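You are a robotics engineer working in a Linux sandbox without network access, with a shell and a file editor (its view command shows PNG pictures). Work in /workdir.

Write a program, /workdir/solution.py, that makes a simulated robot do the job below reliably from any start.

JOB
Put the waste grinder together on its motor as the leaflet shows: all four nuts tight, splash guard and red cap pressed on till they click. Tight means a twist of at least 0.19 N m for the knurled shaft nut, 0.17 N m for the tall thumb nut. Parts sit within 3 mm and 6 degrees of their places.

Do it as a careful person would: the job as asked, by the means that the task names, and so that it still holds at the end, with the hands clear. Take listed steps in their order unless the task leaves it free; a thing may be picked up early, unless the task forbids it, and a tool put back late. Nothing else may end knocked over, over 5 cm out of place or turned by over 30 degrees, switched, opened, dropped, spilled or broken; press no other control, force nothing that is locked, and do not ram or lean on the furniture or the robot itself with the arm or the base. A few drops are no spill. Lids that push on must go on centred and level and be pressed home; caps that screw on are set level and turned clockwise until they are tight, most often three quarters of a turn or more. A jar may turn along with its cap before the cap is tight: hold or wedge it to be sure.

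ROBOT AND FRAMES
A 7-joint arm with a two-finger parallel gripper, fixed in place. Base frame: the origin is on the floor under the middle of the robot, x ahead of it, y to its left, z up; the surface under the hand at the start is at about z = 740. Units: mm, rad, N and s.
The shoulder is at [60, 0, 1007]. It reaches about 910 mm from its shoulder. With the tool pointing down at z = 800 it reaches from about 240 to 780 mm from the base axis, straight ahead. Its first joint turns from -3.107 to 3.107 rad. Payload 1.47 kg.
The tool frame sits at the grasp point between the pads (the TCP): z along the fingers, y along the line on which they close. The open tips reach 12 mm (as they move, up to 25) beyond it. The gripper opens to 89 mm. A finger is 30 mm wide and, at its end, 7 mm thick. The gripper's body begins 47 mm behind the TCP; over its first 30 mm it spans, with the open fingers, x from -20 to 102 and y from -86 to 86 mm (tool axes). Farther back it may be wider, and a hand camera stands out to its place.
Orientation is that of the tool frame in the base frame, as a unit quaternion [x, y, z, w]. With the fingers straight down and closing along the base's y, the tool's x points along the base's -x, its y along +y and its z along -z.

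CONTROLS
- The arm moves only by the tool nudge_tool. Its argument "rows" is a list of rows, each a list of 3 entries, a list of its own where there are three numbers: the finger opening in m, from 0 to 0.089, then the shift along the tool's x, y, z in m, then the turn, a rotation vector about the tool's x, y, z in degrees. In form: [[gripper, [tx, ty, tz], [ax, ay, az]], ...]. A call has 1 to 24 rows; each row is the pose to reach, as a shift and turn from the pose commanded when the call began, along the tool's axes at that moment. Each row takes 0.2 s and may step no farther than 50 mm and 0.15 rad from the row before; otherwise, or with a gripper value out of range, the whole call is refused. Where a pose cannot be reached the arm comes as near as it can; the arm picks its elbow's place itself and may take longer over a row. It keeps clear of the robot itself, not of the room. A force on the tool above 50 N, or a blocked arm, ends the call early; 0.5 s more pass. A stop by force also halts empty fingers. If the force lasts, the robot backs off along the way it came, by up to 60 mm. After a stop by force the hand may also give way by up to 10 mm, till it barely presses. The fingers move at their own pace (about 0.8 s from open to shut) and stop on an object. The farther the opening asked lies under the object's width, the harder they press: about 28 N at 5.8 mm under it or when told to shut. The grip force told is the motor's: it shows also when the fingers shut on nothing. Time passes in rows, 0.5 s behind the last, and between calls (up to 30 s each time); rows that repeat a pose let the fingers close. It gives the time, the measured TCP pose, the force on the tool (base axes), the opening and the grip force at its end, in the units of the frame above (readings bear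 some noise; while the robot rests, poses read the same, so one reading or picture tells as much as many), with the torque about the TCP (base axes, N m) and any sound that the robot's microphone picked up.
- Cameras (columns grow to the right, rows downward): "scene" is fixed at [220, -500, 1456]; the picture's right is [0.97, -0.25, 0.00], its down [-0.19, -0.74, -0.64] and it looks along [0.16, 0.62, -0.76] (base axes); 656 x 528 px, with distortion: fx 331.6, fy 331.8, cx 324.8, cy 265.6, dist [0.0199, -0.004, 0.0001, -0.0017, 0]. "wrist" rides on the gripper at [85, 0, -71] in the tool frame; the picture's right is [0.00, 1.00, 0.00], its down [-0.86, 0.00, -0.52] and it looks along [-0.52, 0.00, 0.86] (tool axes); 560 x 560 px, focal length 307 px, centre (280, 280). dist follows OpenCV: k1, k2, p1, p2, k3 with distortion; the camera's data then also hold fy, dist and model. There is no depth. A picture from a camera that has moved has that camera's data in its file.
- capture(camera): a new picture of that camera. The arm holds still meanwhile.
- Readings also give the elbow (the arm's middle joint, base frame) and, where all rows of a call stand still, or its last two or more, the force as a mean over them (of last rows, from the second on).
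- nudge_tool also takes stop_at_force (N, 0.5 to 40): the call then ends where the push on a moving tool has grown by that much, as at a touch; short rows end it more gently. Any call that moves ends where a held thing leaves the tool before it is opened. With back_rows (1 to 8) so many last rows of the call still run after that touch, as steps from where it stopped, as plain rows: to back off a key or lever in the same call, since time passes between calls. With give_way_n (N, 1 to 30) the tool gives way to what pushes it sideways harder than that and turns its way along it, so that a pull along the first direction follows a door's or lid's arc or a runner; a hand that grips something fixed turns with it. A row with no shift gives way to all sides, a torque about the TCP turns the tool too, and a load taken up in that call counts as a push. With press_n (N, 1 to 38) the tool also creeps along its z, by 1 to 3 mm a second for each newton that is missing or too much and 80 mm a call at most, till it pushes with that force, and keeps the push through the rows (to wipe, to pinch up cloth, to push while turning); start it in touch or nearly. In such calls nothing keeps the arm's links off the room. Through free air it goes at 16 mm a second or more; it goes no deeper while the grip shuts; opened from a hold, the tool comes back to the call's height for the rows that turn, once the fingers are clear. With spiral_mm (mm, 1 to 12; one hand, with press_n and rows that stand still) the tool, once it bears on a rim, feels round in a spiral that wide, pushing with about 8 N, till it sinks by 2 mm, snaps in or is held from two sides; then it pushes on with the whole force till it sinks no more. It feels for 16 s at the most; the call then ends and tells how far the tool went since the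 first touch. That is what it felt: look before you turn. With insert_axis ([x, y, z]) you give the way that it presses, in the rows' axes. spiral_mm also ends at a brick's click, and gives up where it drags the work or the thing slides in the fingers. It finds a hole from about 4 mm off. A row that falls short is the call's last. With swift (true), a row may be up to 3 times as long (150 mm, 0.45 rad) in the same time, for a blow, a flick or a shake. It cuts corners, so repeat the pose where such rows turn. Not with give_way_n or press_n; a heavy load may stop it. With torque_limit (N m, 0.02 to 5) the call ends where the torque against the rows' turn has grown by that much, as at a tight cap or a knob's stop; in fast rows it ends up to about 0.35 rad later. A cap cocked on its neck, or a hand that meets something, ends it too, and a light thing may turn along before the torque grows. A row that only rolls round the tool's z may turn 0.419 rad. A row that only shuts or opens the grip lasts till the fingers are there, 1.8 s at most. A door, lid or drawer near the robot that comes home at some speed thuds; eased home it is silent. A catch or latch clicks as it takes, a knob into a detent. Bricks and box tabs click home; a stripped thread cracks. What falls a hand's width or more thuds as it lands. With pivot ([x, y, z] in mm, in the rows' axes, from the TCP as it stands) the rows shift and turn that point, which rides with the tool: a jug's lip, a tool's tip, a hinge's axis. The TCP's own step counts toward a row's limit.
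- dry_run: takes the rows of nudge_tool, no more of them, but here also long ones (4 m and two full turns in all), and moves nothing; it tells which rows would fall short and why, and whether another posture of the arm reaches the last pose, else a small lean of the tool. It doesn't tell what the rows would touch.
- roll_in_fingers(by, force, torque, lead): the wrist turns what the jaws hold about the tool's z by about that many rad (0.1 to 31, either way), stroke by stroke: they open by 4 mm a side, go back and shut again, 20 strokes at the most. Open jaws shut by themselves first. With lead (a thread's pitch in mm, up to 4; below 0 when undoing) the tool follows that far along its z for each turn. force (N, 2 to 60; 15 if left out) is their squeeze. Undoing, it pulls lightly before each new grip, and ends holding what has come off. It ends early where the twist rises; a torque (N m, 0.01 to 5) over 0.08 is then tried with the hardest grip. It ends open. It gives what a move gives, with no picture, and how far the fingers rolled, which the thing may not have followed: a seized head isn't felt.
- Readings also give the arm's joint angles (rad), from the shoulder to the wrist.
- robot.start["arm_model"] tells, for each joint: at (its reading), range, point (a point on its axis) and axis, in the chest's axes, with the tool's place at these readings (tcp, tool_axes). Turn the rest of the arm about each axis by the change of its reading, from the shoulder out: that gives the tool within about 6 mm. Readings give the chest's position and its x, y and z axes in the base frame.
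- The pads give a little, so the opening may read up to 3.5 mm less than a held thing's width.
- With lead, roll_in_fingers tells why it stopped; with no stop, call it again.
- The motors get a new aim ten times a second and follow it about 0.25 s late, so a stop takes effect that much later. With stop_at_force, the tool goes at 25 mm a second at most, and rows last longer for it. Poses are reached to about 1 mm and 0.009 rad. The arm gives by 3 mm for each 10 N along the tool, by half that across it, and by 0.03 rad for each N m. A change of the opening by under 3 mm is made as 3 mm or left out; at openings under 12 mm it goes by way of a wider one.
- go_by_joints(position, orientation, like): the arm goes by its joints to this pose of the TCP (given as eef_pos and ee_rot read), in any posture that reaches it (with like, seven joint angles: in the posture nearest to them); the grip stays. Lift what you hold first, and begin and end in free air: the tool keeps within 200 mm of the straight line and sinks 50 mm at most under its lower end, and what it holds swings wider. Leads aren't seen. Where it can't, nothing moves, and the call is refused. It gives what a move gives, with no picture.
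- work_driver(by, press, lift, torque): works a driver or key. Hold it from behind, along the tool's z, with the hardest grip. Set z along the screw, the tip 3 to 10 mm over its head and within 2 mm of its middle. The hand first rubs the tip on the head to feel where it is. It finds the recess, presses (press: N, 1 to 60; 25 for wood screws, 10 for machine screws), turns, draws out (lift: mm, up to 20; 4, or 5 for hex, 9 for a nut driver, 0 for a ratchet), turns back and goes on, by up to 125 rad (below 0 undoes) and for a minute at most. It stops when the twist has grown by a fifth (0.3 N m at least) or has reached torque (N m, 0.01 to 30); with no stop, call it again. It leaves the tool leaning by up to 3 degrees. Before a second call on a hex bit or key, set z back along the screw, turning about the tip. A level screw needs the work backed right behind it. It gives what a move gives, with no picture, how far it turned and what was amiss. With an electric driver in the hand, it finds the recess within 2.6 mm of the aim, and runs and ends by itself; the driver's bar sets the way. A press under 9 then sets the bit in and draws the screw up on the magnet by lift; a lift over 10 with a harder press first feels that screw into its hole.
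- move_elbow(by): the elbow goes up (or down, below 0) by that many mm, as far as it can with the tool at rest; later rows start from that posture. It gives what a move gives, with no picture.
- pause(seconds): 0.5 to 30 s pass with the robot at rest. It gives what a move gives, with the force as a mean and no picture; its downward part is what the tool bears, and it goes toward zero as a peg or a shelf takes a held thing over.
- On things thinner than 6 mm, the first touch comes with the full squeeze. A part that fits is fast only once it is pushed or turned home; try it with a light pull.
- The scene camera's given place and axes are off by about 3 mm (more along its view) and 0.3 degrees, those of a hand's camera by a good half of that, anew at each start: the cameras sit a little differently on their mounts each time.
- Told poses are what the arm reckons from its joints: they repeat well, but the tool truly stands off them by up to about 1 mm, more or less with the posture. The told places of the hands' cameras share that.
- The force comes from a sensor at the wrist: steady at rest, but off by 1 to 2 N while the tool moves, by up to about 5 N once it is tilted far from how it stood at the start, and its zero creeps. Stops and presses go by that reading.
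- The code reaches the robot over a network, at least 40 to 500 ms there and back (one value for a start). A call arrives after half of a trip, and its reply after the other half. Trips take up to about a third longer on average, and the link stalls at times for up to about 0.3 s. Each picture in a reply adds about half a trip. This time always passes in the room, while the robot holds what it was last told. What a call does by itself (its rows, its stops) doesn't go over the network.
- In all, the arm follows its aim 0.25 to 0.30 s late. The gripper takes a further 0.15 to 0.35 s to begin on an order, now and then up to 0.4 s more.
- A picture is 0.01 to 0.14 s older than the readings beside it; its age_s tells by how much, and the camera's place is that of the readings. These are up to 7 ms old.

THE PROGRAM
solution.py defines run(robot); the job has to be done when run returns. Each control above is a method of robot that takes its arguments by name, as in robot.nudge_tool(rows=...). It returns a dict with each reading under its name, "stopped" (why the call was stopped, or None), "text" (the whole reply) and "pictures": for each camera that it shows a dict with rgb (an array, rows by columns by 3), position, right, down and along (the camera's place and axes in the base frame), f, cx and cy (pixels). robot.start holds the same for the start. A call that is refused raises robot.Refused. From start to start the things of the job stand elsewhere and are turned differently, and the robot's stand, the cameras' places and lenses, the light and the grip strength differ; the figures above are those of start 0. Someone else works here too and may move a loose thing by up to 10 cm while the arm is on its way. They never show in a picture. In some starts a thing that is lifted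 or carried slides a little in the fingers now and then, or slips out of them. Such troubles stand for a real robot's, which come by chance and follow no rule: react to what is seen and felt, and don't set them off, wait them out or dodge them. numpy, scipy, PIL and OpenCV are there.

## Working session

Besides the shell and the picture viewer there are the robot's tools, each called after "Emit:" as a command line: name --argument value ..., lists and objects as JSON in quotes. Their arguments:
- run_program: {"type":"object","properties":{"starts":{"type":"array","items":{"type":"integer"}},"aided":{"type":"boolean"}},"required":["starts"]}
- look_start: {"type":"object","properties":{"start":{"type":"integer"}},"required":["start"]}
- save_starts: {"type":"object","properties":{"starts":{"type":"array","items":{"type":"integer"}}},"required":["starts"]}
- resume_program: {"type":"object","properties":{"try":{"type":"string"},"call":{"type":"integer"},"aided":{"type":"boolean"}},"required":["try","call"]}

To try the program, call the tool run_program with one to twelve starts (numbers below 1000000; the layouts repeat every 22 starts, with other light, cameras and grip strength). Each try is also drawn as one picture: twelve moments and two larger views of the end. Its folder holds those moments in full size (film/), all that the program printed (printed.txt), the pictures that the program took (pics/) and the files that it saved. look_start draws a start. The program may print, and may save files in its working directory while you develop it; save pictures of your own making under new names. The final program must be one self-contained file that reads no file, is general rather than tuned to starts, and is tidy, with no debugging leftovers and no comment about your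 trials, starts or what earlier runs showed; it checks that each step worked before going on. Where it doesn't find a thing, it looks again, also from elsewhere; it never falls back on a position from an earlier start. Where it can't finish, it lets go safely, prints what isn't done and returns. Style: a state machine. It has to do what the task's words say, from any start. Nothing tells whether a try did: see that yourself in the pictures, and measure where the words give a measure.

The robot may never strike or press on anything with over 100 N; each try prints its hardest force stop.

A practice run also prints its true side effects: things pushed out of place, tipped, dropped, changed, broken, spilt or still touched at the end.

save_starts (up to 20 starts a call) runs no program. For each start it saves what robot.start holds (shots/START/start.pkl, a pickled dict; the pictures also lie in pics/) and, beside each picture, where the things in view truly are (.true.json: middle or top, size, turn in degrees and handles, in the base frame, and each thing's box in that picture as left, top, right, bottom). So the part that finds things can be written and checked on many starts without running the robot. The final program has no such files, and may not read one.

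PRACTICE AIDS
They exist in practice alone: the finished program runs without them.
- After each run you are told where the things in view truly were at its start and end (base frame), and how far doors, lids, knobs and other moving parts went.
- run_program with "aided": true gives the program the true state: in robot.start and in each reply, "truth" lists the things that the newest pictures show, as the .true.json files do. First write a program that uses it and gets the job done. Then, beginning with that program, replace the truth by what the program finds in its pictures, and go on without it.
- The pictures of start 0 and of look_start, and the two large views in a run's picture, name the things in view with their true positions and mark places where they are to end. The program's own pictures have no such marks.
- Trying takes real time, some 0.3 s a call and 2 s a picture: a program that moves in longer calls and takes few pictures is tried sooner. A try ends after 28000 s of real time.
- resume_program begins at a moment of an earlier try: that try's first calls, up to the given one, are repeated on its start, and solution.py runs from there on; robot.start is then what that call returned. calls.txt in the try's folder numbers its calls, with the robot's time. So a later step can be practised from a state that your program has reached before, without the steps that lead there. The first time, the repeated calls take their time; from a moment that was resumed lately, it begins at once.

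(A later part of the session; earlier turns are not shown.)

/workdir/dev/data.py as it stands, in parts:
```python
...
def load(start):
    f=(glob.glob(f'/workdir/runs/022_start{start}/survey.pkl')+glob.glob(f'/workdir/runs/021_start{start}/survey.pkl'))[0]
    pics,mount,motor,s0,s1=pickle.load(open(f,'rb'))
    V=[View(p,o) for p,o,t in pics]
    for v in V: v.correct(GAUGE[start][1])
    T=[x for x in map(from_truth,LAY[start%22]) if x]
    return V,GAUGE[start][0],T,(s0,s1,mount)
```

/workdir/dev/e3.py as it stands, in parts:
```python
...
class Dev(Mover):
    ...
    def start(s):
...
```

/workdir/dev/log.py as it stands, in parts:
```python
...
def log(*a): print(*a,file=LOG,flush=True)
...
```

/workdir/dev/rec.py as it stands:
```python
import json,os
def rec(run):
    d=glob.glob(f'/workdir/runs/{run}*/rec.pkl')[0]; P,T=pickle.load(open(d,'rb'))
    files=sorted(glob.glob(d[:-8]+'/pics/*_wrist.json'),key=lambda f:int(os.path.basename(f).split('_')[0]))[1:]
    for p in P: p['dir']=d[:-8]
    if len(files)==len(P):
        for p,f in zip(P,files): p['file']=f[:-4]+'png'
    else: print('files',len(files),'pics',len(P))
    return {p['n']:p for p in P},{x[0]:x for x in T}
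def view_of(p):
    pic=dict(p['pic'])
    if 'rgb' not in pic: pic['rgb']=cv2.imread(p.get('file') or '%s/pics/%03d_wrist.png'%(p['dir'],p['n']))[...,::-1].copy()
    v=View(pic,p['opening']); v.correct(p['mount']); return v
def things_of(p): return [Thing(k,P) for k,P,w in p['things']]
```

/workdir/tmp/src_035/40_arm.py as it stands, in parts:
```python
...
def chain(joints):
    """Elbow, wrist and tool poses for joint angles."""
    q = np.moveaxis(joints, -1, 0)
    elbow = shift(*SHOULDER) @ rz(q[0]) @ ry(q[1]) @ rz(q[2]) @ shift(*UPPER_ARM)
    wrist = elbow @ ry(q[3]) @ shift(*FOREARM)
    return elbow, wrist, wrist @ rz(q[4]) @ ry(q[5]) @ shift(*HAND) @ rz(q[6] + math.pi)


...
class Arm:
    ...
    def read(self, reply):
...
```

```bash
cd /workdir && cat dev/lib.py | head -60; cat dev/log.py; cat tmp/t21.py
```

```text
import glob,pickle,sys,time
exec(''.join(open(f).read() for f in sorted(glob.glob('/workdir/src/*.py'))))
exec(open('/workdir/dev/aid.py').read())
np.set_printoptions(precision=2,suppress=True,linewidth=170)
LAY=pickle.load(open('/workdir/tmp/lay.pkl','rb'))
exec(open('/workdir/dev/rec.py').read())

# ---- dev logging (never in the final file)
import pickle,time,traceback
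np.set_printoptions(precision=2,suppress=True,linewidth=200)
LOG=open('log.txt','w'); DEV=dict(n=0,truth=[],ims=[],job=None,view=None,t=0,pics=[])
def log(*a): print(*a,file=LOG,flush=True)
def U(P): return (untwist(P)*[1,1,1,57.3,57.3,57.3]).round(1)
SKIP=('hardest press of base, trunk or arm so far','stops so far','t','eef_pos','ee_rot','contact_force','moment','opening','grasp_force','joint angles','elbow','chest position','chest axes','mean force','joints allow a turn about the tool\'s z of')
_read=Arm.read
def read(s,r):
    _read(s,r); DEV['t']=r['t']
    ex=[l for l in r['text'].splitlines() if l.split(':')[0] not in SKIP and 'truth' not in l[:8] and not l.startswith('picture') and 'as much as was asked' not in l]
    if ex: log('      >',DEV['n'],' | '.join(ex)[:230].replace('the commanded pose is now the measured one',''))
    DEV['n']+=1
    if DEV['n']>1300: raise SystemExit('cap')
    DEV['last']=r
    DEV.setdefault('trace',[]).append((DEV['n']-1,r['t'],s.pose,getattr(s,'aim',s.pose),s.force,s.moment,s.opening,s.squeeze,s.joints))
Arm.read=read
_pic=Arm.picture
def pic(s):
    r=s.robot.capture(camera='wrist'); v=View(r['pictures']['wrist'],s.opening); v.correct(s.mount); DEV['view']=v; j=DEV['job']; DEV['n']+=1; DEV['last']=r; DEV['truth']=r.get('truth') or []
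    DEV['pics'].append(dict(n=DEV['n']-1,state=DEV.get('state'),pic={k:x for k,x in DEV['last']['pictures']['wrist'].items() if k!='rgb'},opening=s.opening,tool=s.pose,mount=s.mount.copy(),truth=DEV['last'].get('truth'),
        things=[(t.kind,t.pose.copy(),w) for w,L in(('loose',j.loose),('built',j.built),('room',j.room)) for t in L],held=j.held and (j.held.kind,j.held.pose.copy()),target=j.move and (j.move.thing.kind,j.move.thing.pose.copy(),j.move.goal.copy(),j.move.step.on)))
    return v
Arm.picture=pic
def terr(t):
    """believed minus true, by the box middle"""
    c=[x for x in DEV['truth'] if NAMES.get(x['name'])==t.kind]
    if not c: return ''
    sk=apply(inv(t.pose),t.skin); mid=apply(t.pose,(sk.max(0)+sk.min(0))[None]/2)[0]
    x=min(c,key=lambda x:np.linalg.norm(mid-x['centre'])); e=mid-x['centre']
    return 'ERR[%.1f %.1f %.1f]'%tuple(e)+(' tilt%d'%x['tilt'] if x.get('tilt') else '')+(' yaw%.1f'%math.degrees(wrap(2*(heading_of(t.pose)-heading_of(from_truth(x).pose)))/2) if t.kind in('lug','plate','hopper','holder','motor') else '')
_fit=fit
def fit(thing,views,*a,**k):
    f=_fit(thing,views,*a,**k); DEV.setdefault('fits',[]).append((thing,f)); return f
def show(things,txt,**k):
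    DEV['ims'].append(label(drawn(DEV['view'],things,others=things,N=200,**k),'%d %s'%(DEV['n']-1,txt)))
def wrapstate(name):
    f=getattr(Job,name)
    def g(s):
        DEV['job']=s; DEV['state']=name; DEV['fits']=[]; n=DEV['n0']=DEV['n']; t0=time.process_time(); a=s.arm; m=s.move; h0=s.held and s.held.pose.copy()
        try: nx=f(s)
        except Exception as e:
            log('%4d %-8s TROUBLE %r open %.1f sq %.1f F'%(n,name,e,a.opening,a.squeeze),a.force); 
            if name in('align','check','grip'): show([x[1] for x in DEV['fits'][-2:]],'TROUBLE')
            raise
        F=DEV['fits']; o=[]
        if name=='find_motor': o=['%.2f'%max(x[1].score for x in F[-9:]),U(s.bench),U(a.mount),terr(s.built[0])]
        if name=='survey': o=[' '.join('%s%d%s'%(t.kind[:3],100*t.score,'L'*t.leaning) for t in s.loose),'lack',[k for k in STOCK if s.lacking(k)]]
        if name=='plan' and nx.__name__ in('approach','size_up'): m=s.move; o=['==',m.thing.kind,'->',m.step.on,'cost %.1f lean %d'%(m.cost,math.degrees(math.asin(m.tool[2,0]))),'j7 %.1f'%posture(m.tool)[0][6],'h%d'%m.hold.cost if m.hold.cost else '']
        if name=='approach':
            G=[x for x in F if x[1].kind==m.thing.kind]; b=max(G[-4:] if m.thing.lying or m.thing.kind=='lug' else G[-2:] if m.thing.kind in('plate','hopper') else G[-1:],key=lambda x:x[1].score,default=None)
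            if b: o=['%.2f/%d off %.1f'%(b[1].score,b[1].seen,moved_by(*b)),terr(b[1]),'top',' '.join('%s%d'%(x[1].kind[:3],100*x[1].score) for x in F if x[1].score<.4 and x[1].seen)[:60]]; show([b[1]],'pre %.2f'%b[1].score)
        if name=='examine':
            b=s.loose[-1]; V=DEV['close']; o=[DEV['closely'].kind,'was tilt %.0f'%math.degrees(tilt_of(DEV['closely'].pose)),'views',len(V),'best %.2f'%max([x[1].score for x in F]+[0]),'|',b.kind,'%.2f tilt %.0f'%(b.score,math.degrees(tilt_of(b.pose))),terr(b)]
            if b.kind in MOUTHS: o+=['mouth',*['%.2f'%mouth_shade(e,V) for e in (b,b.upended())]]
            for v in V: DEV['view']=v; show([b],'exam',size=45)
        if name=='size_up': b=max((x[1] for x in F),key=lambda x:x.score); o=['%.2f/%d'%(b.score,b.seen),U(inv(F[0][0].pose)@b.pose)[[0,1,5]],terr(b)]; show([b],'holder')
        if name=='grip': o=['open %.1f sq %.1f'%(a.opening,a.squeeze),]
        if name=='align':
            o=[terr(Thing(s.held.kind,DEV['pics'][-1]['tool']@s.held.pose))] if F else []
            if F: 
                p0=[p for k,p,w in DEV['pics'][-1]['things'] if k==m.step.on][0]
                b=max((x[1] for x in F),key=lambda x:x.score); o+=['| base %.2f/%d'%(b.score,b.seen),U(inv(p0)@b.pose)[[0,1,5]],terr(b)]
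                show([Thing(s.held.kind,DEV['pics'][-1]['tool']@s.held.pose),b],'align')
        if name=='seat': o=['n%d'%(DEV['n']-n),'over %.1f'%(s.height_over(m.goal)-m.step.proud),'dxy',U(inv(m.goal)@s.carried().pose)[:2],'F',a.force]
        if name=='check': f1=max((x[1] for x in F),key=lambda x:x.score); o=['%.2f/%d'%(f1.score,f1.seen),U(inv(m.goal)@f1.pose)[[0,1,5]],terr(Thing(f1.kind,m.goal))]; show([f1],'check',size=110)
        if name not in('release','carry','screw','push') and not(name=='plan' and not o): log('%4d %-8s'%(n,name),*o,'' if nx is None or name not in('approach',) or nx.__name__=='grip' else 'REPLAN','(%.0fs)'%(time.process_time()-t0) if time.process_time()-t0>4 else '')
        return nx
    g.__name__=name; setattr(Job,name,g)
for name in 'find_motor survey plan examine size_up approach grip carry align seat screw push release check recover give_up finish'.split(): wrapstate(name)
_close=Looker.look_closely
def look_closely(s,t): DEV['closely']=t; DEV['close']=_close(s,t); return DEV['close']
Looker.look_closely=look_closely
_fm=Looker.follow_motor
def follow_motor(s,V):
    P=s.motor.pose.copy(); t0=time.process_time(); r=_fm(s,V); log('     motor %.2f fits %d'%(max(x[1].score for x in DEV['fits'] if x[1].kind in('motor','hopper')),len(DEV['fits'])),U(inv(P)@s.motor.pose)[[0,1,5]],'%.0fs'%(time.process_time()-t0)); return r
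Looker.follow_motor=follow_motor
_tight=Wrench.tighten
def tighten(s):
    n=len(DEV['trace']); r=_tight(s); log('     tighten %.2f turns %.2f range %.1f %.1f'%(r,s.total/TURN,s.first,s.last),'Mz',np.array([x[5][2] for x in DEV['trace'][n+1:]])[:22],'F',s.arm.force,'maxF %.0f'%max(np.hypot(*x[4][:2]) for x in DEV['trace'] if x[0]>DEV['n0'])); return r
Wrench.tighten=tighten
_press=Fitter.press
def press(s):
    n=len(DEV['trace']); r=_press(s); log('     press',r,'Fz',np.array([x[4][2] for x in DEV['trace'][n:]]).round(),'z',np.array([x[2][2,3]-DEV['trace'][n-1][2][2,3] for x in DEV['trace'][n:]]).round(1)); return r
Fitter.press=press
class Spy:
    def __init__(s,r): s.r=r
    def __getattr__(s,k):
        f=getattr(s.r,k)
        if k not in('go_by_joints','move_elbow','nudge_tool'): return f
        def g(**a):
            try: r=f(**a)
            except s.r.Refused as e: log('      > REFUSED',DEV['n'],k,str(e)[:40]); raise
            if k=='move_elbow': log('      > elbow',DEV['n'],DEV['trace'][-1][8][1:3],np.array(r['joint angles'])[1:3])
            elif k=='go_by_joints' and np.abs(np.array(r['joint angles'])-a['like']).max()>.3: log('      > POSTURE',DEV['n'],np.array(a['like']),np.array(r['joint angles']))
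            return r
        return g
_run=run
def run(robot):
    log('BEGIN',time.strftime('%H:%M:%S'))
    try: _run(Spy(robot))
    except Exception: log(traceback.format_exc()); raise
    finally:
        log('END',time.strftime('%H:%M:%S'),'calls',DEV['n'],'t',DEV['t'],'cpu %.0f'%time.process_time())
        if DEV['ims']: sheet(DEV['ims'],'sheet.png',8)
        pickle.dump((DEV['pics'],DEV['trace']),open('rec.pkl','wb'))
exec(open('/workdir/dev/lib.py').read())
P,T=rec(sys.argv[1])
for a in sys.argv[2:]:
    lo,hi=map(int,a.split('-'))
    for n in range(lo,hi+1):
        if n in T: x=T[n]; print(n,x[1],x[2][:3,3].round(1),'aim-pose',(x[3]-x[2])[:3,3].round(1),'F',x[4],'M',x[5],x[6],x[7])
    print()
```

```bash
cd /workdir && cat > tmp/z1.py <<'EOF'
exec(open('/workdir/dev/lib.py').read())
import os,re
for d in sorted(glob.glob('runs/03[1345]_start*')):
    if not os.path.exists(d+'/rec.pkl'): continue
    P,T=rec(os.path.basename(d))
    L=open(d+'/log.txt').read().split('\n')
    ref=[re.search(r'REFUSED (\d+)',l).group(1) for l in L if 'REFUSED' in l]
    st=int(d.split('start')[1])
    print(os.path.basename(d),'lay',st%22,'q0',T[0][8],'| q1',T[1][8],'p',T[1][2][:3,3].round(),'| REF',ref[:8])
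EOF
python3 tmp/z1.py | cut -c1-230
```

```text
031_start47 lay 3 q0 [ 1.04 -0.3   0.01  1.97  0.    1.48 -2.09] | q1 [ 1.04 -0.76  0.    1.85  0.    2.05 -2.1 ] p [ 150.  156. 1236.] | REF []
031_start61 lay 17 q0 [ 0.94 -0.06  0.01  1.51  0.    1.7  -2.19] | q1 [ 0.93 -0.76  0.01  1.84  0.    2.05 -2.2 ] p [ 166.  146. 1237.] | REF []
031_start66 lay 0 q0 [ 1.18 -0.56 -0.52  2.04 -0.27  1.6  -2.42] | q1 [ 1.1  -0.82 -0.23  1.84 -0.19  2.1  -2.29] p [ 222.   76. 1237.] | REF []
031_start67 lay 1 q0 [ 1.38 -0.78 -0.73  2.04 -0.5   1.72 -2.41] | q1 [ 1.23 -0.9  -0.32  1.82 -0.3   2.16 -2.29] p [ 237.   33. 1236.] | REF []
031_start68 lay 2 q0 [ 1.24 -0.24  0.02  1.69  0.    1.69 -1.89] | q1 [ 1.22 -0.76  0.01  1.84  0.01  2.05 -1.91] p [ 115.  171. 1237.] | REF []
031_start71 lay 5 q0 [ 1.28  0.12  0.01  1.5   0.    1.52 -1.85] | q1 [ 1.27 -0.76  0.01  1.85  0.01  2.05 -1.87] p [ 110.  173. 1236.] | REF []
031_start73 lay 7 q0 [ 1.6  -0.38  0.01  1.91  0.    1.61 -1.54] | q1 [ 2.14 -0.8  -0.19  1.84 -0.15  2.08 -1.21] p [  53.  179. 1237.] | REF ['2', '7', '9', '13']
031_start76 lay 10 q0 [ 0.43  0.07  0.25  1.39 -0.02  1.69 -2.46] | q1 [ 0.44 -0.76  0.08  1.84  0.07  2.06 -2.61] p [ 203.  111. 1238.] | REF []
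031_start84 lay 18 q0 [ 1.34 -0.35  0.    1.95  0.    1.55 -1.8 ] | q1 [ 1.33 -0.76  0.01  1.85  0.01  2.05 -1.81] p [ 100.  176. 1236.] | REF []
031_start85 lay 19 q0 [ 1.17 -0.56 -0.51  2.08 -0.26  1.56 -2.42] | q1 [ 1.09 -0.81 -0.22  1.84 -0.19  2.09 -2.3 ] p [ 222.   77. 1238.] | REF []
031_start87 lay 21 q0 [ 1.2  -0.62 -0.6   2.09 -0.34  1.58 -2.45] | q1 [ 1.1  -0.84 -0.26  1.83 -0.23  2.11 -2.33] p [ 230.   58. 1237.] | REF []
031_start92 lay 4 q0 [ 1.54 -0.66 -0.92  2.02 -0.51  1.56 -2.4 ] | q1 [ 1.31 -0.9  -0.32  1.82 -0.3   2.16 -2.21] p [ 233.   47. 1237.] | REF []
033_start100 lay 12 q0 [ 1.3   0.1   0.    1.46  0.    1.58 -1.84] | q1 [ 1.32 -0.64  0.05  1.79  0.04  1.99 -1.76] p [  90.  224. 1237.] | REF []
033_start101 lay 13 q0 [ 1.02 -0.05  0.03  1.6   0.    1.59 -2.09] | q1 [ 1.03 -0.68  0.07  1.81  0.04  2.01 -2.04] p [ 140.  194. 1237.] | REF []
033_start102 lay 14 q0 [ 1.88 -0.19  0.03  1.69  0.01  1.65 -1.23] | q1 [ 2.82 -0.56 -0.5   1.74 -0.28  1.9  -0.84] p [ -56.  282. 1213.] | REF ['2', '6', '8', '11']
033_start103 lay 15 q0 [-1.46  0.09 -0.01  1.39  0.    1.66  1.68] | q1 [-1.48 -0.62 -0.06  1.78 -0.04  1.98  1.6 ] p [  54. -233. 1237.] | REF ['16']
033_start104 lay 16 q0 [ 1.67 -0.29  0.01  1.93  0.    1.5  -1.47] | q1 [ 2.89 -0.77 -0.46  1.73 -0.37  2.09 -0.79] p [  12.  240. 1237.] | REF ['2', '7', '13', '19']
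033_start108 lay 20 q0 [ 0.68 -0.12 -0.02  1.68 -0.    1.57 -2.49] | q1 [ 0.7  -0.73  0.02  1.84  0.02  2.03 -2.42] p [ 201.  131. 1237.] | REF []
033_start67 lay 1 q0 [ 1.38 -0.78 -0.73  2.04 -0.5   1.72 -2.41] | q1 [ 1.24 -0.89 -0.32  1.82 -0.3   2.16 -2.28] p [ 237.   38. 1236.] | REF []
033_start88 lay 0 q0 [-0.6  -0.55  0.09  2.11  0.04  1.57  2.62] | q1 [-0.61 -0.75  0.03  1.85  0.02  2.04  2.56] p [ 221.  -94. 1236.] | REF []
033_start94 lay 6 q0 [ 0.74 -0.18  0.04  1.79  0.01  1.54 -2.36] | q1 [ 0.76 -0.72  0.05  1.83  0.04  2.02 -2.32] p [ 183.  154. 1237.] | REF []
033_start96 lay 8 q0 [ 0.96 -0.57  0.01  1.96  0.01  1.76 -2.17] | q1 [ 0.96 -0.7   0.03  1.82  0.02  2.02 -2.15] p [ 163.  175. 1237.] | REF []
033_start97 lay 9 q0 [ 0.85 -0.02  0.06  1.59  0.    1.57 -2.23] | q1 [ 0.87 -0.7   0.07  1.82  0.05  2.02 -2.2 ] p [ 164.  174. 1236.] | REF []
033_start99 lay 11 q0 [ 1.51 -0.6  -0.94  1.95 -0.47  1.58 -2.48] | q1 [ 1.25 -0.88 -0.31  1.82 -0.29  2.15 -2.25] p [ 236.   46. 1237.] | REF []
034_start22 lay 0 q0 [ 1.03 -0.37  0.    1.86  0.    1.65 -2.11] | q1 [ 1.04 -0.69  0.04  1.82  0.03  2.01 -2.06] p [ 149.  188. 1236.] | REF []
034_start26 lay 4 q0 [ 0.87  0.05  0.01  1.68  0.    1.42 -2.26] | q1 [ 0.89 -0.7   0.05  1.82  0.03  2.02 -2.2 ] p [ 169.  170. 1237.] | REF []
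034_start30 lay 8 q0 [-0.77 -0.24  0.24  1.97  0.06  1.41  2.59] | q1 [-0.76 -0.75  0.07  1.84  0.06  2.04  2.46] p [ 218. -101. 1237.] | REF []
034_start31 lay 9 q0 [ 1.66 -0.18  0.01  1.76  0.    1.56 -1.47] | q1 [ 2.71 -0.7  -0.43  1.75 -0.31  2.02 -0.91] p [  11.  248. 1232.] | REF ['2', '7', '10', '15']
034_start34 lay 12 q0 [ 1.21 -0.26  0.01  1.84  0.    1.55 -1.92] | q1 [ 1.22 -0.66  0.05  1.8   0.04  2.   -1.87] p [ 112.  212. 1237.] | REF []
034_start36 lay 14 q0 [ 0.32  0.07  0.21  1.42 -0.01  1.66 -2.61] | q1 [ 0.33 -0.74  0.11  1.83  0.08  2.05 -2.69] p [ 215.  108. 1238.] | REF ['126']
035_start109 lay 21 q0 [-0.52 -0.36  0.07  2.03  0.02  1.47  2.68] | q1 [-0.54 -0.75  0.02  1.85  0.01  2.04  2.62] p [ 223.  -88. 1236.] | REF []
035_start110 lay 0 q0 [ 1.41 -0.71 -0.7   1.95 -0.44  1.75 -2.39] | q1 [ 1.26 -0.87 -0.31  1.82 -0.28  2.15 -2.24] p [ 234.   52. 1237.] | REF []
035_start111 lay 1 q0 [ 1.08 -0.29  0.01  1.89  0.    1.54 -2.06] | q1 [ 1.09 -0.68  0.05  1.81  0.03  2.   -2.01] p [ 137.  197. 1237.] | REF []
035_start112 lay 2 q0 [ 1.44 -0.84 -0.8   2.12 -0.56  1.67 -2.37] | q1 [ 1.29 -0.9  -0.33  1.82 -0.32  2.17 -2.24] p [ 237.   36. 1237.] | REF []
035_start113 lay 3 q0 [-1.72 -0.7   0.78  1.9   0.48  1.76  2.17] | q1 [-1.55 -0.88  0.33  1.81  0.3   2.15  1.98] p [ 221.  -93. 1237.] | REF []
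035_start114 lay 4 q0 [ 1.31 -0.24 -0.72  1.75 -0.16  1.58 -2.54] | q1 [ 1.21 -0.8  -0.24  1.83 -0.2   2.09 -2.2 ] p [ 220.   94. 1237.] | REF []
035_start115 lay 5 q0 [ 1.32 -0.96 -0.67  2.05 -0.56  1.88 -2.44] | q1 [ 1.21 -0.94 -0.35  1.81 -0.35  2.21 -2.36] p [ 240.   -2. 1237.] | REF []
035_start116 lay 6 q0 [-0.58 -0.42 -0.02  1.97 -0.01  1.59  2.54] | q1 [-0.61 -0.73 -0.03  1.84 -0.02  2.04  2.51] p [ 208. -119. 1237.] | REF []
035_start117 lay 7 q0 [ 1.17 -0.68 -0.66  2.2  -0.4   1.52 -2.5 ] | q1 [ 1.07 -0.84 -0.27  1.83 -0.24  2.12 -2.38] p [ 235.   47. 1237.] | REF []
035_start118 lay 8 q0 [-1.55 -0.81  0.92  1.91  0.63  1.76  2.46] | q1 [-1.45 -0.98  0.36  1.8   0.39  2.25  2.15] p [ 239.  -14. 1237.] | REF []
035_start119 lay 9 q0 [ 1.62  0.09  0.01  1.48 -0.    1.57 -1.51] | q1 [-0.11  0.82  2.65  1.72 -0.42  2.14 -0.7 ] p [  14.  239. 1237.] | REF ['2', '6', '13', '15', '22', '24', '31', '33']
035_start120 lay 10 q0 [ 1.56 -0.53  0.    2.1   0.    1.58 -1.58] | q1 [ 1.55 -0.61  0.04  1.78  0.02  1.97 -1.55] p [  47.  235. 1237.] | REF []
```

```bash
cd /workdir && head -12 runs/035_start119/calls.txt | cut -c1-300; ls runs/035_start119; head -30 runs/034_start31/log.txt | cut -c1-200; cat runs/035_start119/printed.txt | tail -8 | cut -c1-300
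```

```text
1 4.5 s nudge_tool
2 9.2 s nudge_tool
3 10.3 s move_elbow
4 14.0 s nudge_tool
5 16.2 s nudge_tool
6 18.0 s nudge_tool
7 19.3 s move_elbow
8 23.6 s nudge_tool
9 24.6 s move_elbow
10 25.4 s nudge_tool
11 26.3 s move_elbow
12 26.3 s capture
calls.txt
film
film.png
log.txt
pics
printed.txt
rec.pkl
sheet.png
solution.py
BEGIN 19:45:20
      > 1 out of reach, approached as far as the arm can: row 5 (row 5: the arm would meet the robot's body; short by 10.0 mm and 0.0 rad)
      > REFUSED 2 go_by_joints it found no way there; nothing moved
      > 2 out of reach, approached as far as the arm can: row 8 (row 8: the arm would meet the robot's body; short by 1.0 mm and 0.052 rad)
      > elbow 3 [-0.73 -0.43] [-0.73 -0.43]
      > 3 out of reach, approached as far as the arm can: row 1
      > elbow 5 [-0.69 -0.42] [-0.65 -0.37]
      > 5 out of reach, approached as far as the arm can: row 1
      > REFUSED 7 go_by_joints it found no way there; nothing moved
      > elbow 8 [-0.64 -0.36] [-0.64 -0.36]
      > 8 out of reach, approached as far as the arm can: row 1
      > REFUSED 10 go_by_joints it found no way there; nothing moved
      > elbow 11 [-0.66 -0.34] [-0.66 -0.34]
      > 11 out of reach, approached as far as the arm can: row 1
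      > 12 out of reach, approached as far as the arm can: row 16 (row 16: the arm would meet the robot's body; short by 0.0 mm and 0.122 rad)
      > elbow 13 [-0.64 -0.34] [-0.64 -0.34]
      > 13 out of reach, approached as far as the arm can: row 1
      > REFUSED 15 go_by_joints it found no way there; nothing moved
      > 15 out of reach, approached as far as the arm can: row 1 (row 1: the arm would meet the robot's body; short by 3.0 mm and 0.07 rad)
      > elbow 16 [-0.62 -0.31] [-0.62 -0.31]
      > 16 out of reach, approached as far as the arm can: row 1
   1 find_motor 0.52 [349.1 489.9 740.   -0.    0.   45.1] [ 1.  -1.  -2.1 -0.5 -0.1 -0.1] ERR[0.5 0.4 -0.0] yaw0.1  (8s)
     motor 0.55 fits 1 [ 0.  0. -0.] 1s
  24 survey   hop64 pla66 rin40 gua56 hol57 thu59 thu59 thu57 sea78 cap63 sha59 spa65 lug62 lug57 lack []  (36s)
MESS shaft nut 90 cost 1.1 tilt 71
  42 approach 0.68/62 off 2.0 ERR[1.5 0.0 0.0] top   
  47 grip     open 25.1 sq 27.9  
  54 align     
  55 seat     n1 over -1.2 dxy [-0.2  1.3] F [ 0.1  0.7 -0.2]  
MESS spacer 90 cost 2.9 tilt 90
Trouble: no lug is to be seen
Trouble: no lug is to be seen
Trouble: no lug is to be seen
Trouble: no lug is to be seen
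Trouble: no lug is to be seen
Trouble: no lug is to be seen
Trouble: no lug is to be seen
Not done: lug, shaft nut, ring, hopper, thumb nut, thumb nut, thumb nut, guard, cap
```

```bash
cd /workdir && ls runs/035_start119/film; python3 - <<'EOF'
exec(open('/workdir/dev/lib.py').read())
for r,ns in (('035_start119',range(0,13)),('034_start31',range(0,24)),('033_start103',range(10,20)),('034_start36',range(122,129))):
    P,T=rec(r); print(r)
    for n in ns:
        if n in T: x=T[n]; print(n,x[2][:3,3].round(),x[8],'elbow',chain(x[8])[0][:3,3].round())
EOF
```

```text
00_0s.png
01_43s.png
02_85s.png
03_121s.png
04_174s.png
05_246s.png
06_414s.png
07_570s.png
08_754s.png
09_897s.png
10_1050s.png
11_1167s.png
035_start119
0 [  30.  497. 1123.] [ 1.62  0.09  0.01  1.48 -0.    1.57 -1.51] elbow [  56.   79. 1294.]
1 [  14.  239. 1237.] [-0.11  0.82  2.65  1.72 -0.42  2.14 -0.7 ] elbow [ 244.    5. 1241.]
2 [ -61.  294. 1094.] [ 0.46  0.43  1.86  1.73 -0.31  2.1  -1.23] elbow [ 135.   93. 1280.]
3 [ -62.  293. 1094.] [ 0.25  0.24  1.94  1.74 -0.21  2.04 -1.4 ] elbow [  98.   60. 1296.]
4 [ -55.  291. 1068.] [ 0.5   0.21  1.69  1.78 -0.24  2.06 -1.54] elbow [  84.   72. 1295.]
5 [ -44.  236. 1237.] [ 0.86  0.63  1.97  1.25 -0.27  2.67 -0.91] elbow [ 125.  150. 1256.]
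6 [ -96.  231. 1204.] [ 1.07  0.63  1.81  1.3  -0.25  2.61 -0.93] elbow [  93.  167. 1251.]
7 [ -95.  231. 1205.] [ 0.97  0.31  1.58  1.33 -0.2   2.54 -1.34] elbow [  67.  103. 1286.]
8 [ -74.  233. 1224.] [ 1.26  1.06  2.39  1.31 -0.48  2.76 -0.59] elbow [  97.  236. 1185.]
9 [ -74.  233. 1224.] [ 1.26  1.05  2.38  1.31 -0.48  2.76 -0.59] elbow [  97.  236. 1185.]
10 [ -74.  233. 1224.] [ 1.26  1.05  2.38  1.31 -0.48  2.76 -0.59] elbow [  97.  236. 1185.]
11 [ -74.  233. 1224.] [ 1.26  1.05  2.38  1.31 -0.48  2.76 -0.59] elbow [  97.  236. 1185.]
034_start31
0 [  18.  415. 1133.] [ 1.66 -0.18  0.01  1.76  0.    1.56 -1.47] elbow [  60.   -2. 1305.]
1 [  11.  248. 1232.] [ 2.71 -0.7  -0.43  1.75 -0.31  2.02 -0.91] elbow [ 208.  -44. 1261.]
2 [  16.  244. 1235.] [ 2.74 -0.73 -0.43  1.75 -0.34  2.04 -1.24] elbow [ 216.  -42. 1257.]
3 [  16.  244. 1235.] [ 2.74 -0.73 -0.43  1.75 -0.34  2.04 -1.24] elbow [ 216.  -42. 1257.]
4 [  17.  254. 1229.] [ 2.62 -0.69 -0.42  1.76 -0.28  1.99 -1.74] elbow [ 200.  -55. 1264.]
5 [  17.  254. 1229.] [ 2.49 -0.65 -0.37  1.77 -0.24  1.97 -1.81] elbow [ 182.  -70. 1269.]
7 [  17.  253. 1230.] [ 2.45 -0.64 -0.36  1.76 -0.22  1.97 -1.19] elbow [ 177.  -72. 1271.]
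8 [  17.  253. 1230.] [ 2.45 -0.64 -0.36  1.76 -0.22  1.97 -1.19] elbow [ 177.  -72. 1271.]
10 [  23.  251. 1231.] [ 2.4  -0.66 -0.34  1.78 -0.22  1.96  1.22] elbow [ 175.  -82. 1269.]
11 [  23.  251. 1231.] [ 2.4  -0.66 -0.34  1.78 -0.22  1.96  1.22] elbow [ 175.  -82. 1269.]
12 [  17.  253. 1230.] [ 2.42 -0.64 -0.34  1.77 -0.21  1.96  3.06] elbow [ 172.  -76. 1272.]
13 [  17.  253. 1230.] [ 2.42 -0.64 -0.34  1.77 -0.21  1.96  3.06] elbow [ 172.  -76. 1272.]
15 [  18.  255. 1229.] [ 2.33 -0.62 -0.31  1.77 -0.18  1.95  3.06] elbow [ 161.  -83. 1275.]
16 [  18.  255. 1229.] [ 2.33 -0.62 -0.31  1.77 -0.18  1.95  3.06] elbow [ 161.  -83. 1275.]
18 [344. 489. 945.] [ 1.06  0.34 -0.02  1.67  0.01  1.14 -2.11] elbow [ 132.  127. 1266.]
20 [344. 489. 945.] [ 1.05  0.34 -0.01  1.67  0.01  1.13 -0.  ] elbow [ 133.  126. 1266.]
22 [344. 489. 945.] [ 1.05  0.33 -0.01  1.68  0.    1.13  2.1 ] elbow [ 132.  126. 1267.]
033_start103
10 [ 415. -412.  944.] [-0.87  0.27  0.01  1.77 -0.01  1.11 -2.09] elbow [ 143.  -97. 1276.]
12 [ 415. -412.  945.] [-0.83  0.27 -0.03  1.77  0.01  1.11 -0.01] elbow [ 144.  -95. 1276.]
14 [ 415. -412.  945.] [-0.79  0.26 -0.07  1.78  0.02  1.1   2.08] elbow [ 146.  -93. 1276.]
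16 [ 276. -390. 1025.] [-0.94 -0.31 -0.12  2.27 -0.03  0.91  1.1 ] elbow [  31.   29. 1302.]
17 [ 162. -333. 1028.] [-0.89 -0.92 -0.33  2.74 -0.45  0.8   0.4 ] elbow [ -81.  147. 1224.]
18 [ 162. -333. 1028.] [-0.89 -0.92 -0.33  2.74 -0.44  0.8   0.4 ] elbow [ -80.  147. 1225.]
19 [ 157. -329. 1026.] [-0.9  -0.96 -0.34  2.77 -0.47  0.8   0.36] elbow [ -85.  154. 1216.]
034_start36
122 [ 20. 513. 773.] [ 1.91  0.5   0.01  2.16 -1.41  0.89  2.52] elbow [  -3.  175. 1240.]
123 [ 20. 513. 952.] [ 1.86  0.09  0.09  2.18 -1.14  1.02  2.08] elbow [  33.   73. 1294.]
124 [  29.  399. 1070.] [ 0.22  0.79  2.27  2.33 -1.35  1.93  2.08] elbow [ 232.   79. 1237.]
125 [  29.  399. 1070.] [ 0.22  0.79  2.27  2.33 -1.35  1.93  2.08] elbow [ 232.   79. 1237.]
126 [ -7. 386. 929.] [ 0.81  0.47  1.57  2.34 -1.26  1.78  2.03] elbow [ 114.  134. 1268.]
127 [ -7. 386. 929.] [ 0.81  0.43  1.56  2.34 -1.24  1.75  2.02] elbow [ 107.  126. 1273.]
128 [ 21. 395. 965.] [ 0.78  0.36  1.57  2.33 -1.27  1.82  2.04] elbow [  97.  110. 1281.]
```

View /workdir/runs/035_start119/film.png

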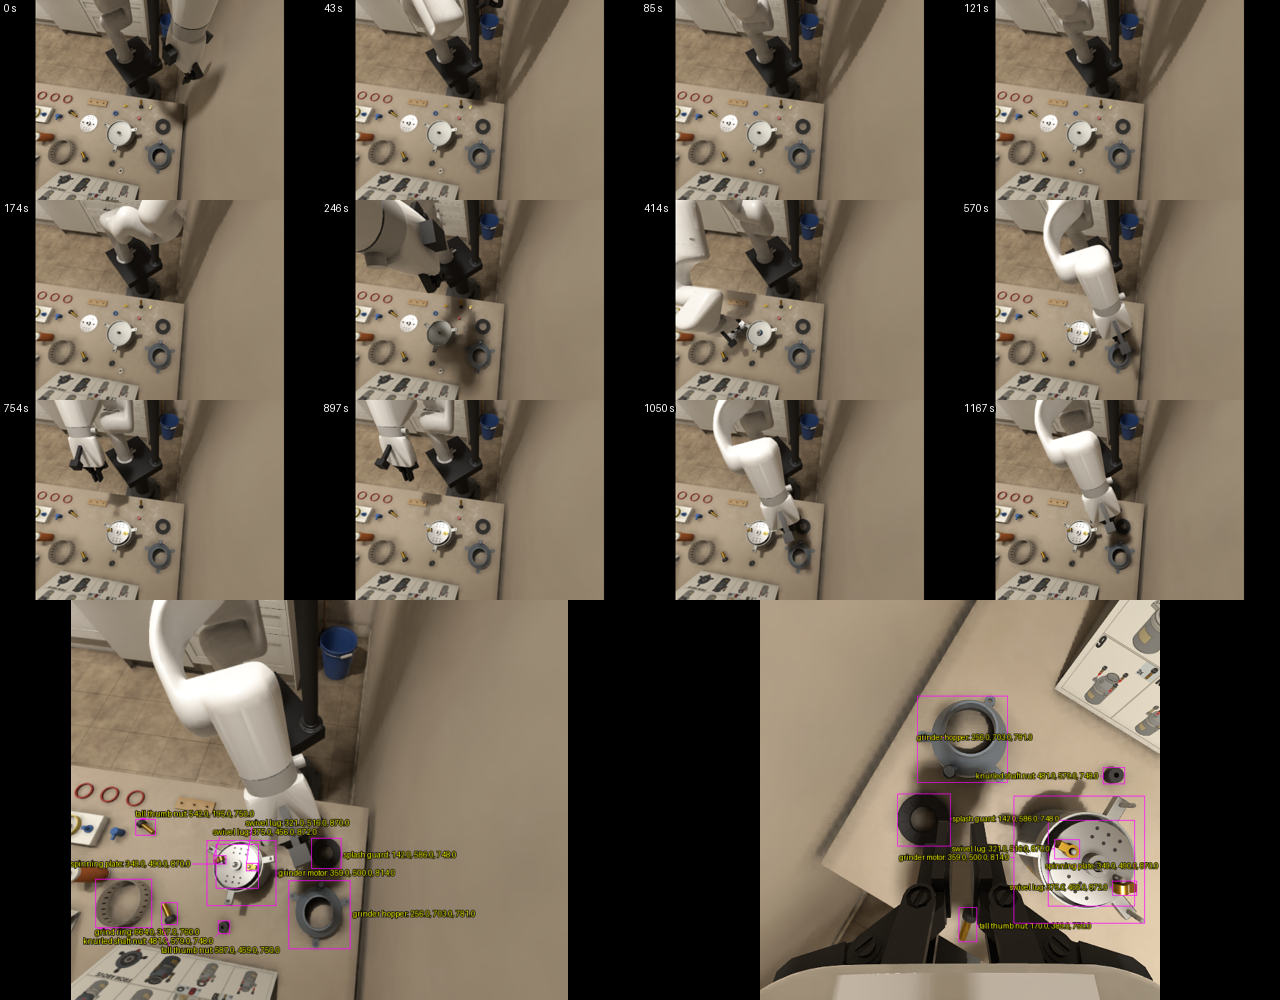

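```bash
cd /workdir && ls shots | head -50 | tr '\n' ' '; python3 - <<'EOF'
import pickle,glob,numpy as np
np.set_printoptions(precision=2,suppress=True,linewidth=200)
for f in sorted(glob.glob('shots/*/start.pkl'),key=lambda f:int(f.split('/')[1])):
    s=pickle.load(open(f,'rb')); p=s['pictures']['scene']
    print(f.split('/')[1],np.array(p['position']),np.array(p['along']),np.array(s['eef_pos']),np.array(s['joint angles']))
print(s.keys()); print(s['arm_model'])
EOF
```

```text
0 1 10 11 12 13 14 15 16 17 18 19 2 20 21 22 23 24 25 26 27 28 29 3 30 31 32 33 34 35 36 37 38 39 4 40 41 42 43 44 45 46 47 48 49 5 50 51 52 53 0 [ 220. -500. 1456.] [ 0.16  0.62 -0.76] [ 372.8  -39.2 1104.5] [-1.83 -1.24  0.73  2.05  0.8   2.07  2.05]
1 [ 400. -500. 1456.] [ 0.06  0.73 -0.68] [ 238.8  331.9 1139. ] [ 1.06 -0.31  0.01  1.87  0.    1.59 -2.07]
2 [ 400.  650. 1456.] [-0.18 -0.4  -0.9 ] [  76.5  364.  1078.6] [ 1.52 -0.39  0.    2.1   0.    1.43 -1.62]
3 [ 400. -500. 1296.] [-0.26  0.8  -0.54] [ 399.7   85.2 1168.6] [ 1.49 -0.64 -0.76  1.8  -0.44  1.82 -2.42]
4 [ 220.  -500.  1461.5] [ 0.09  0.77 -0.63] [ 224.   306.7 1177.5] [ 1.05 -0.37  0.02  1.8   0.01  1.71 -2.07]
5 [ 400. -650. 1296.] [ 0.16  0.9  -0.41] [ 286.2  351.  1166.2] [ 0.97 -0.15  0.02  1.63  0.    1.67 -2.15]
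6 [ 220. -500. 1296.] [ 0.55  0.62 -0.55] [ 382.4  261.3 1079.2] [ 0.68 -0.22 -0.    1.95  0.    1.41 -2.46]
7 [  50. -500. 1296.] [ 0.64  0.65 -0.41] [ 371.3  230.7 1118.9] [ 0.79 -0.29 -0.13  1.91 -0.04  1.53 -2.47]
8 [ 220.  -650.  1300.5] [ 0.58  0.63 -0.52] [ 391.4  -24.7 1131.3] [ 1.25 -0.83 -0.75  1.97 -0.55  1.81 -2.6 ]
9 [ 220.  500. 1456.] [-0.19 -0.09 -0.98] [  15.7  413.4 1131.3] [ 1.67 -0.19  0.01  1.77  0.    1.56 -1.46]
10 [ 220. -650. 1296.] [ 0.3   0.92 -0.27] [ 425.8  -76.3 1095.9] [-0.62 -0.37  0.34  2.02  0.12  1.48  2.82]
11 [ 400. -500. 1296.] [ 0.27  0.78 -0.56] [ 176.7  474.5 1123.6] [ 1.31  0.06  0.02  1.52 -0.    1.56 -1.81]
12 [ 220.  650. 1456.] [ 0.09 -0.52 -0.85] [ 451.8  257.  1148.5] [ 0.53  0.01  0.05  1.51  0.    1.62 -2.56]
13 [ 220.  500. 1456.] [ 0.26 -0.26 -0.93] [ 325.6  165.6 1091.8] [ 0.99 -0.59 -0.31  2.19 -0.17  1.52 -2.4 ]
14 [ 400.  500. 1456.] [ 0.08 -0.26 -0.96] [ 315.4  322.9 1164.5] [ 0.89 -0.17  0.01  1.66  0.    1.66 -2.24]
15 [ 400. -650. 1456.] [-0.25  0.42 -0.87] [ 375.7 -282.2 1121.3] [-0.57 -0.17 -0.14  1.78 -0.02  1.53  2.43]
16 [ 400.   500.  1462.1] [-0.31 -0.2  -0.93] [ 160.2  470.  1147.2] [ 1.36  0.05  0.01  1.46  0.    1.63 -1.78]
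17 [ 400.  500. 1456.] [-0.13 -0.35 -0.93] [ 128.1  356.  1101.3] [ 1.37 -0.38  0.01  2.04  0.    1.49 -1.76]
18 [  50. -500. 1456.] [ 0.15  0.81 -0.57] [ 427.4  252.2 1117.6] [ 0.57 -0.1   0.03  1.72  0.    1.52 -2.54]
19 [ 220. -650. 1296.] [ 0.2   0.81 -0.56] [ 395.7 -190.6 1074.8] [-0.58 -0.32  0.06  2.05  0.02  1.41  2.61]
20 [ 400.  650. 1456.] [-0.14 -0.4  -0.91] [ 143.8  402.8 1150.6] [ 1.35 -0.19  0.01  1.71  0.    1.62 -1.78]
21 [  50. -500. 1296.] [ 0.75  0.56 -0.35] [ 421.5  266.7 1170.7] [ 0.64 -0.04 -0.01  1.5   0.    1.68 -2.51]
22 [  50. -650. 1456.] [ 0.42  0.71 -0.56] [ 240.5  303.2 1157.3] [ 1.03 -0.37  0.    1.86  0.    1.65 -2.11]
23 [ 220. -500. 1296.] [ 0.15  0.95 -0.27] [ 447.1   70.5 1153.2] [ 1.51 -0.54 -0.92  1.74 -0.43  1.73 -2.55]
24 [ 220.  500. 1456.] [ 0.44 -0.07 -0.9 ] [ 476.5  242.2 1095.1] [ 0.46  0.02  0.07  1.66 -0.    1.47 -2.61]
25 [  50. -650. 1456.] [ 0.37  0.79 -0.5 ] [ 398.  -153.3 1103.2] [-0.52 -0.36  0.07  2.    0.03  1.49  2.69]
26 [ 220.  -500.  1301.5] [ 0.6   0.53 -0.59] [ 375.6  379.1 1073.8] [ 0.87  0.05  0.01  1.68  0.    1.42 -2.26]
27 [ 400. -650. 1296.] [-0.19  0.92 -0.34] [ 110.5  375.8 1166.4] [ 1.42 -0.28  0.01  1.75  0.    1.67 -1.71]
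28 [  50. -650. 1296.] [ 0.6   0.63 -0.49] [ 457.1   10.4 1143.4] [ 1.55 -0.7  -0.97  1.75 -0.58  1.79 -2.58]
29 [ 220. -650. 1296.] [ 0.52  0.79 -0.32] [ 385.8   65.9 1150.4] [ 1.45 -0.75 -0.72  1.91 -0.48  1.81 -2.4 ]
30 [  50.  -500.  1460.5] [ 0.28  0.58 -0.76] [ 420.6 -194.8 1077. ] [-0.77 -0.24  0.24  1.97  0.06  1.41  2.59]
31 [ 220.  500. 1456.] [-0.2  -0.1  -0.97] [  18.4  414.9 1133.2] [ 1.66 -0.18  0.01  1.76  0.    1.56 -1.47]
32 [ 400. -500. 1296.] [ 0.34  0.82 -0.46] [ 419.5   -0.5 1116.4] [ 1.57 -0.96 -0.86  1.93 -0.7   1.88 -2.41]
33 [ 220. -500. 1456.] [-0.09  0.84 -0.54] [ 264.6  424.5 1079.5] [ 1.1  -0.03  0.02  1.75  0.    1.42 -2.02]
34 [ 400.  650. 1456.] [-0.28 -0.41 -0.87] [ 196.3  371.6 1128.9] [ 1.21 -0.26  0.01  1.84  0.    1.55 -1.92]
35 [ 220.  500. 1456.] [ 0.57 -0.05 -0.82] [ 424.   186.2 1099.8] [ 1.32 -0.32 -0.7   1.9  -0.21  1.49 -2.48]
36 [ 400. -500. 1456.] [-0.43  0.69 -0.58] [ 476.5  240.9 1157.8] [ 0.32  0.07  0.21  1.42 -0.01  1.66 -2.61]
37 [ 400. -500. 1456.] [-0.18  0.41 -0.89] [ 421.1 -192.  1169.3] [-0.83 -0.19  0.29  1.65  0.05  1.67  2.6 ]
38 [ 400.  500. 1462.] [-0.23 -0.3  -0.92] [   6.1  392.  1100.1] [ 1.71 -0.28  0.    1.95 -0.    1.47 -1.43]
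39 [ 220. -500. 1296.] [ 0.27  0.85 -0.46] [ 238.3  298.4 1094.6] [ 1.03 -0.44  0.01  2.1   0.    1.48 -2.11]
40 [  50. -500. 1296.] [ 0.6   0.73 -0.34] [ 379.2   97.4 1111.9] [ 1.18 -0.62 -0.6   2.06 -0.34  1.61 -2.48]
41 [  50. -650. 1296.] [ 0.54  0.73 -0.42] [ 452.1 -168.5 1117.4] [-0.91 -0.18  0.45  1.78  0.08  1.52  2.67]
42 [ 400.  650. 1456.] [-0.24 -0.48 -0.84] [ 358.7  157.2 1130.5] [ 1.1  -0.51 -0.43  2.   -0.2   1.62 -2.44]
43 [ 400. -500. 1456.] [ 0.39  0.62 -0.68] [ 357.3  368.1 1088.7] [ 0.89 -0.02  0.    1.71  0.    1.45 -2.25]
44 [  50. -650. 1456.] [ 0.62  0.52 -0.58] [ 375.9  269.7 1094.6] [ 0.72 -0.21 -0.01  1.9  -0.    1.45 -2.44]
45 [ 400. -500. 1296.] [-0.19  0.89 -0.41] [ 281.2  333.4 1075.7] [ 0.98 -0.27  0.    2.    0.    1.4  -2.16]
46 [ 400.  650. 1456.] [-0.16 -0.48 -0.86] [ 404.   209.4 1072.4] [ 1.03 -0.29 -0.42  2.01 -0.12  1.4  -2.49]
47 [ 400. -500. 1456.] [ 0.29  0.67 -0.69] [ 253.1  335.8 1101.1] [ 1.04 -0.3   0.01  1.97  0.    1.48 -2.09]
48 [ 220.  -500.  1301.6] [ 0.27  0.76 -0.59] [ 377.7  267.8 1069.2] [ 0.7  -0.22  0.    1.98  0.    1.38 -2.44]
49 [ 400. -500. 1296.] [-0.33  0.91 -0.24] [ 423.1   32.2 1085.6] [ 1.4  -0.77 -0.87  2.04 -0.57  1.65 -2.49]
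50 [ 220. -650. 1296.] [ 0.2   0.82 -0.53] [ 377.5 -113.4 1136.1] [-1.6  -0.76  0.75  1.94  0.5   1.78  2.25]
51 [ 220. -500. 1296.] [-0.23  0.86 -0.45] [ 389.7   38.9 1164.5] [ 1.57 -0.85 -0.75  1.84 -0.58  1.93 -2.36]
52 [ 220.  -650.  1300.5] [ 0.6   0.54 -0.59] [ 388.7    6.8 1089.1] [ 1.33 -0.91 -0.78  2.11 -0.6   1.73 -2.47]
53 [ 220. -650. 1456.] [ 0.05  0.96 -0.28] [ 230.   326.4 1149.6] [ 1.08 -0.33  0.01  1.85  0.    1.62 -2.05]
54 [ 220. -500. 1456.] [ 0.34  0.81 -0.48] [ 410.8  320.3 1094.4] [ 0.7  -0.01  0.04  1.69 -0.    1.46 -2.4 ]
55 [ 400.  650. 1456.] [-0.05 -0.45 -0.89] [ 403.2  227.4 1089.1] [ 0.9  -0.24 -0.27  1.93 -0.07  1.44 -2.5 ]
56 [ 400. -500. 1456.] [ 0.22  0.7  -0.68] [ 198.4  446.4 1163. ] [ 1.27  0.02  0.    1.45  0.    1.67 -1.87]
57 [ 220. -500. 1296.] [-0.12  0.81 -0.57] [ 390.3  349.5 1117.7] [ 0.76  0.02  0.05  1.58 -0.    1.54 -2.33]
58 [ 400. -500. 1456.] [-0.15  0.86 -0.48] [  32.1  366.6 1070.9] [ 1.63 -0.38  0.01  2.12  0.    1.4  -1.5 ]
59 [  50. -650. 1456.] [ 0.51  0.44 -0.74] [ 319.7   20.3 1179.2] [ 1.6  -1.05 -0.56  1.91 -0.58  2.12 -2.17]
60 [ 400. -500. 1462.] [-0.23  0.88 -0.41] [ 248.2  401.1 1093.3] [ 1.11 -0.12  0.02  1.81  0.    1.45 -2.01]
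61 [ 220. -650. 1296.] [-0.28  0.83 -0.48] [ 318.6  358.1 1174.7] [ 0.94 -0.06  0.01  1.51  0.    1.7  -2.19]
62 [  50. -500. 1296.] [ 0.46  0.68 -0.57] [ 385.   -71.6 1142.5] [-0.63 -0.48  0.29  1.97  0.13  1.64  2.78]
63 [ 400. -500. 1296.] [ 0.34  0.69 -0.64] [ 372.6  188.8 1097.3] [ 1.09 -0.42 -0.43  2.04 -0.17  1.49 -2.43]
64 [ 400. -650. 1296.] [-0.31  0.85 -0.43] [ 414.6   36.  1170.9] [ 1.43 -0.67 -0.8   1.77 -0.48  1.84 -2.53]
65 [  50. -500. 1296.] [ 0.52  0.8  -0.31] [ 389.   362.2 1117.6] [ 0.79  0.06  0.05  1.54 -0.    1.54 -2.31]
66 [  50. -500. 1296.] [ 0.66  0.54 -0.53] [ 364.4  143.7 1116.4] [ 1.18 -0.56 -0.52  2.04 -0.27  1.6  -2.42]
67 [ 220. -500. 1296.] [ 0.05  0.99 -0.16] [ 386.8   61.8 1114.4] [ 1.38 -0.78 -0.73  2.04 -0.5   1.72 -2.41]
68 [ 220. -500. 1296.] [ 0.41  0.76 -0.5 ] [ 180.5  369.1 1175.3] [ 1.24 -0.24  0.02  1.69  0.    1.69 -1.89]
69 [ 220. -500. 1296.] [ 0.45  0.68 -0.58] [ 371.1 -124.8 1136. ] [-1.57 -0.73  0.72  1.96  0.46  1.76  2.24]
70 [  50.  -500.  1461.5] [ 0.6   0.62 -0.5 ] [ 351.4  262.6 1122.7] [ 0.74 -0.27 -0.    1.87  0.    1.54 -2.41]
71 [ 400. -500. 1456.] [ 0.37  0.79 -0.48] [ 201.5  487.8 1107.5] [ 1.28  0.12  0.01  1.5   0.    1.52 -1.85]
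72 [ 400. -650. 1456.] [-0.08  0.6  -0.8 ] [ 392.     2.2 1100.9] [ 1.42 -0.96 -0.79  2.06 -0.64  1.81 -2.42]
73 [ 400. -500. 1456.] [ 0.22  0.84 -0.5 ] [  45.3  355.8 1142. ] [ 1.6  -0.38  0.01  1.91  0.    1.61 -1.54]
74 [  50.  -500.  1460.5] [ 0.6   0.48 -0.64] [ 302.2  105.  1160.7] [ 1.07 -0.73 -0.36  2.04 -0.24  1.79 -2.4 ]
75 [ 400. -500. 1296.] [ 0.05  0.91 -0.42] [ 215.9  375.6 1149.7] [ 1.16 -0.2   0.02  1.73  0.    1.61 -1.97]
76 [ 400. -500. 1296.] [-0.46  0.83 -0.32] [ 436.1  295.3 1168.3] [ 0.43  0.07  0.25  1.39 -0.02  1.69 -2.46]
77 [ 220.  650. 1456.] [-0.2  -0.39 -0.9 ] [  61.3  455.4 1162.1] [ 1.55 -0.02  0.01  1.51  0.    1.66 -1.57]
78 [ 400.  500. 1456.] [-0.33 -0.07 -0.94] [ 245.6  335.8 1175.9] [ 1.03 -0.25  0.03  1.7   0.01  1.7  -2.08]
79 [ 400. -500. 1456.] [-0.31  0.63 -0.71] [ 246.4  361.2 1097.9] [ 1.09 -0.24  0.01  1.92  0.    1.46 -2.05]
dict_keys(['stopped', 'text', 't', 'eef_pos', 'ee_rot', 'contact_force', 'moment', 'opening', 'grasp_force', 'joint angles', 'elbow', 'chest position', 'chest axes', 'pictures', 'arm_model'])
{'at': [1.08769, -0.23981, 0.00663, 1.91794, 0.00052, 1.46259, -2.04849], 'range': [[-3.05433, 3.05433], [-2.02458, 2.05949], [-3.05433, 3.05433], [-0.05236, 3.15905], [-3.05433, 3.05433], [-1.65806, 3.10669], [-3.05433, 3.05433]], 'point': [[60.0, 0.0, 0.0], [60.0, 0.0, 0.0], [27.7, -61.6, 284.6], [51.0, -16.3, 297.1], [211.0, 293.6, 337.5], [211.0, 293.6, 337.5], [246.1, 361.2, 240.6]], 'axis': [[0.0, 0.0, 1.0], [-0.8855, 0.4646, 0.0], [-0.1104, -0.2104, 0.9714], [-0.8885, 0.4588, -0.0016], [0.4564, 0.8833, -0.107], [-0.8885, 0.4589, -0.0011], [0.0014, 0.0003, -1.0]], 'slides': [False, False, False, False, False, False, False], 'tcp': [246.3, 361.2, 90.8], 'tool_axes': [[-1.0, -0.001, -0.0014], [-0.001, 1.0, 0.0003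], [0.0014, 0.0003, -1.0]]}
```

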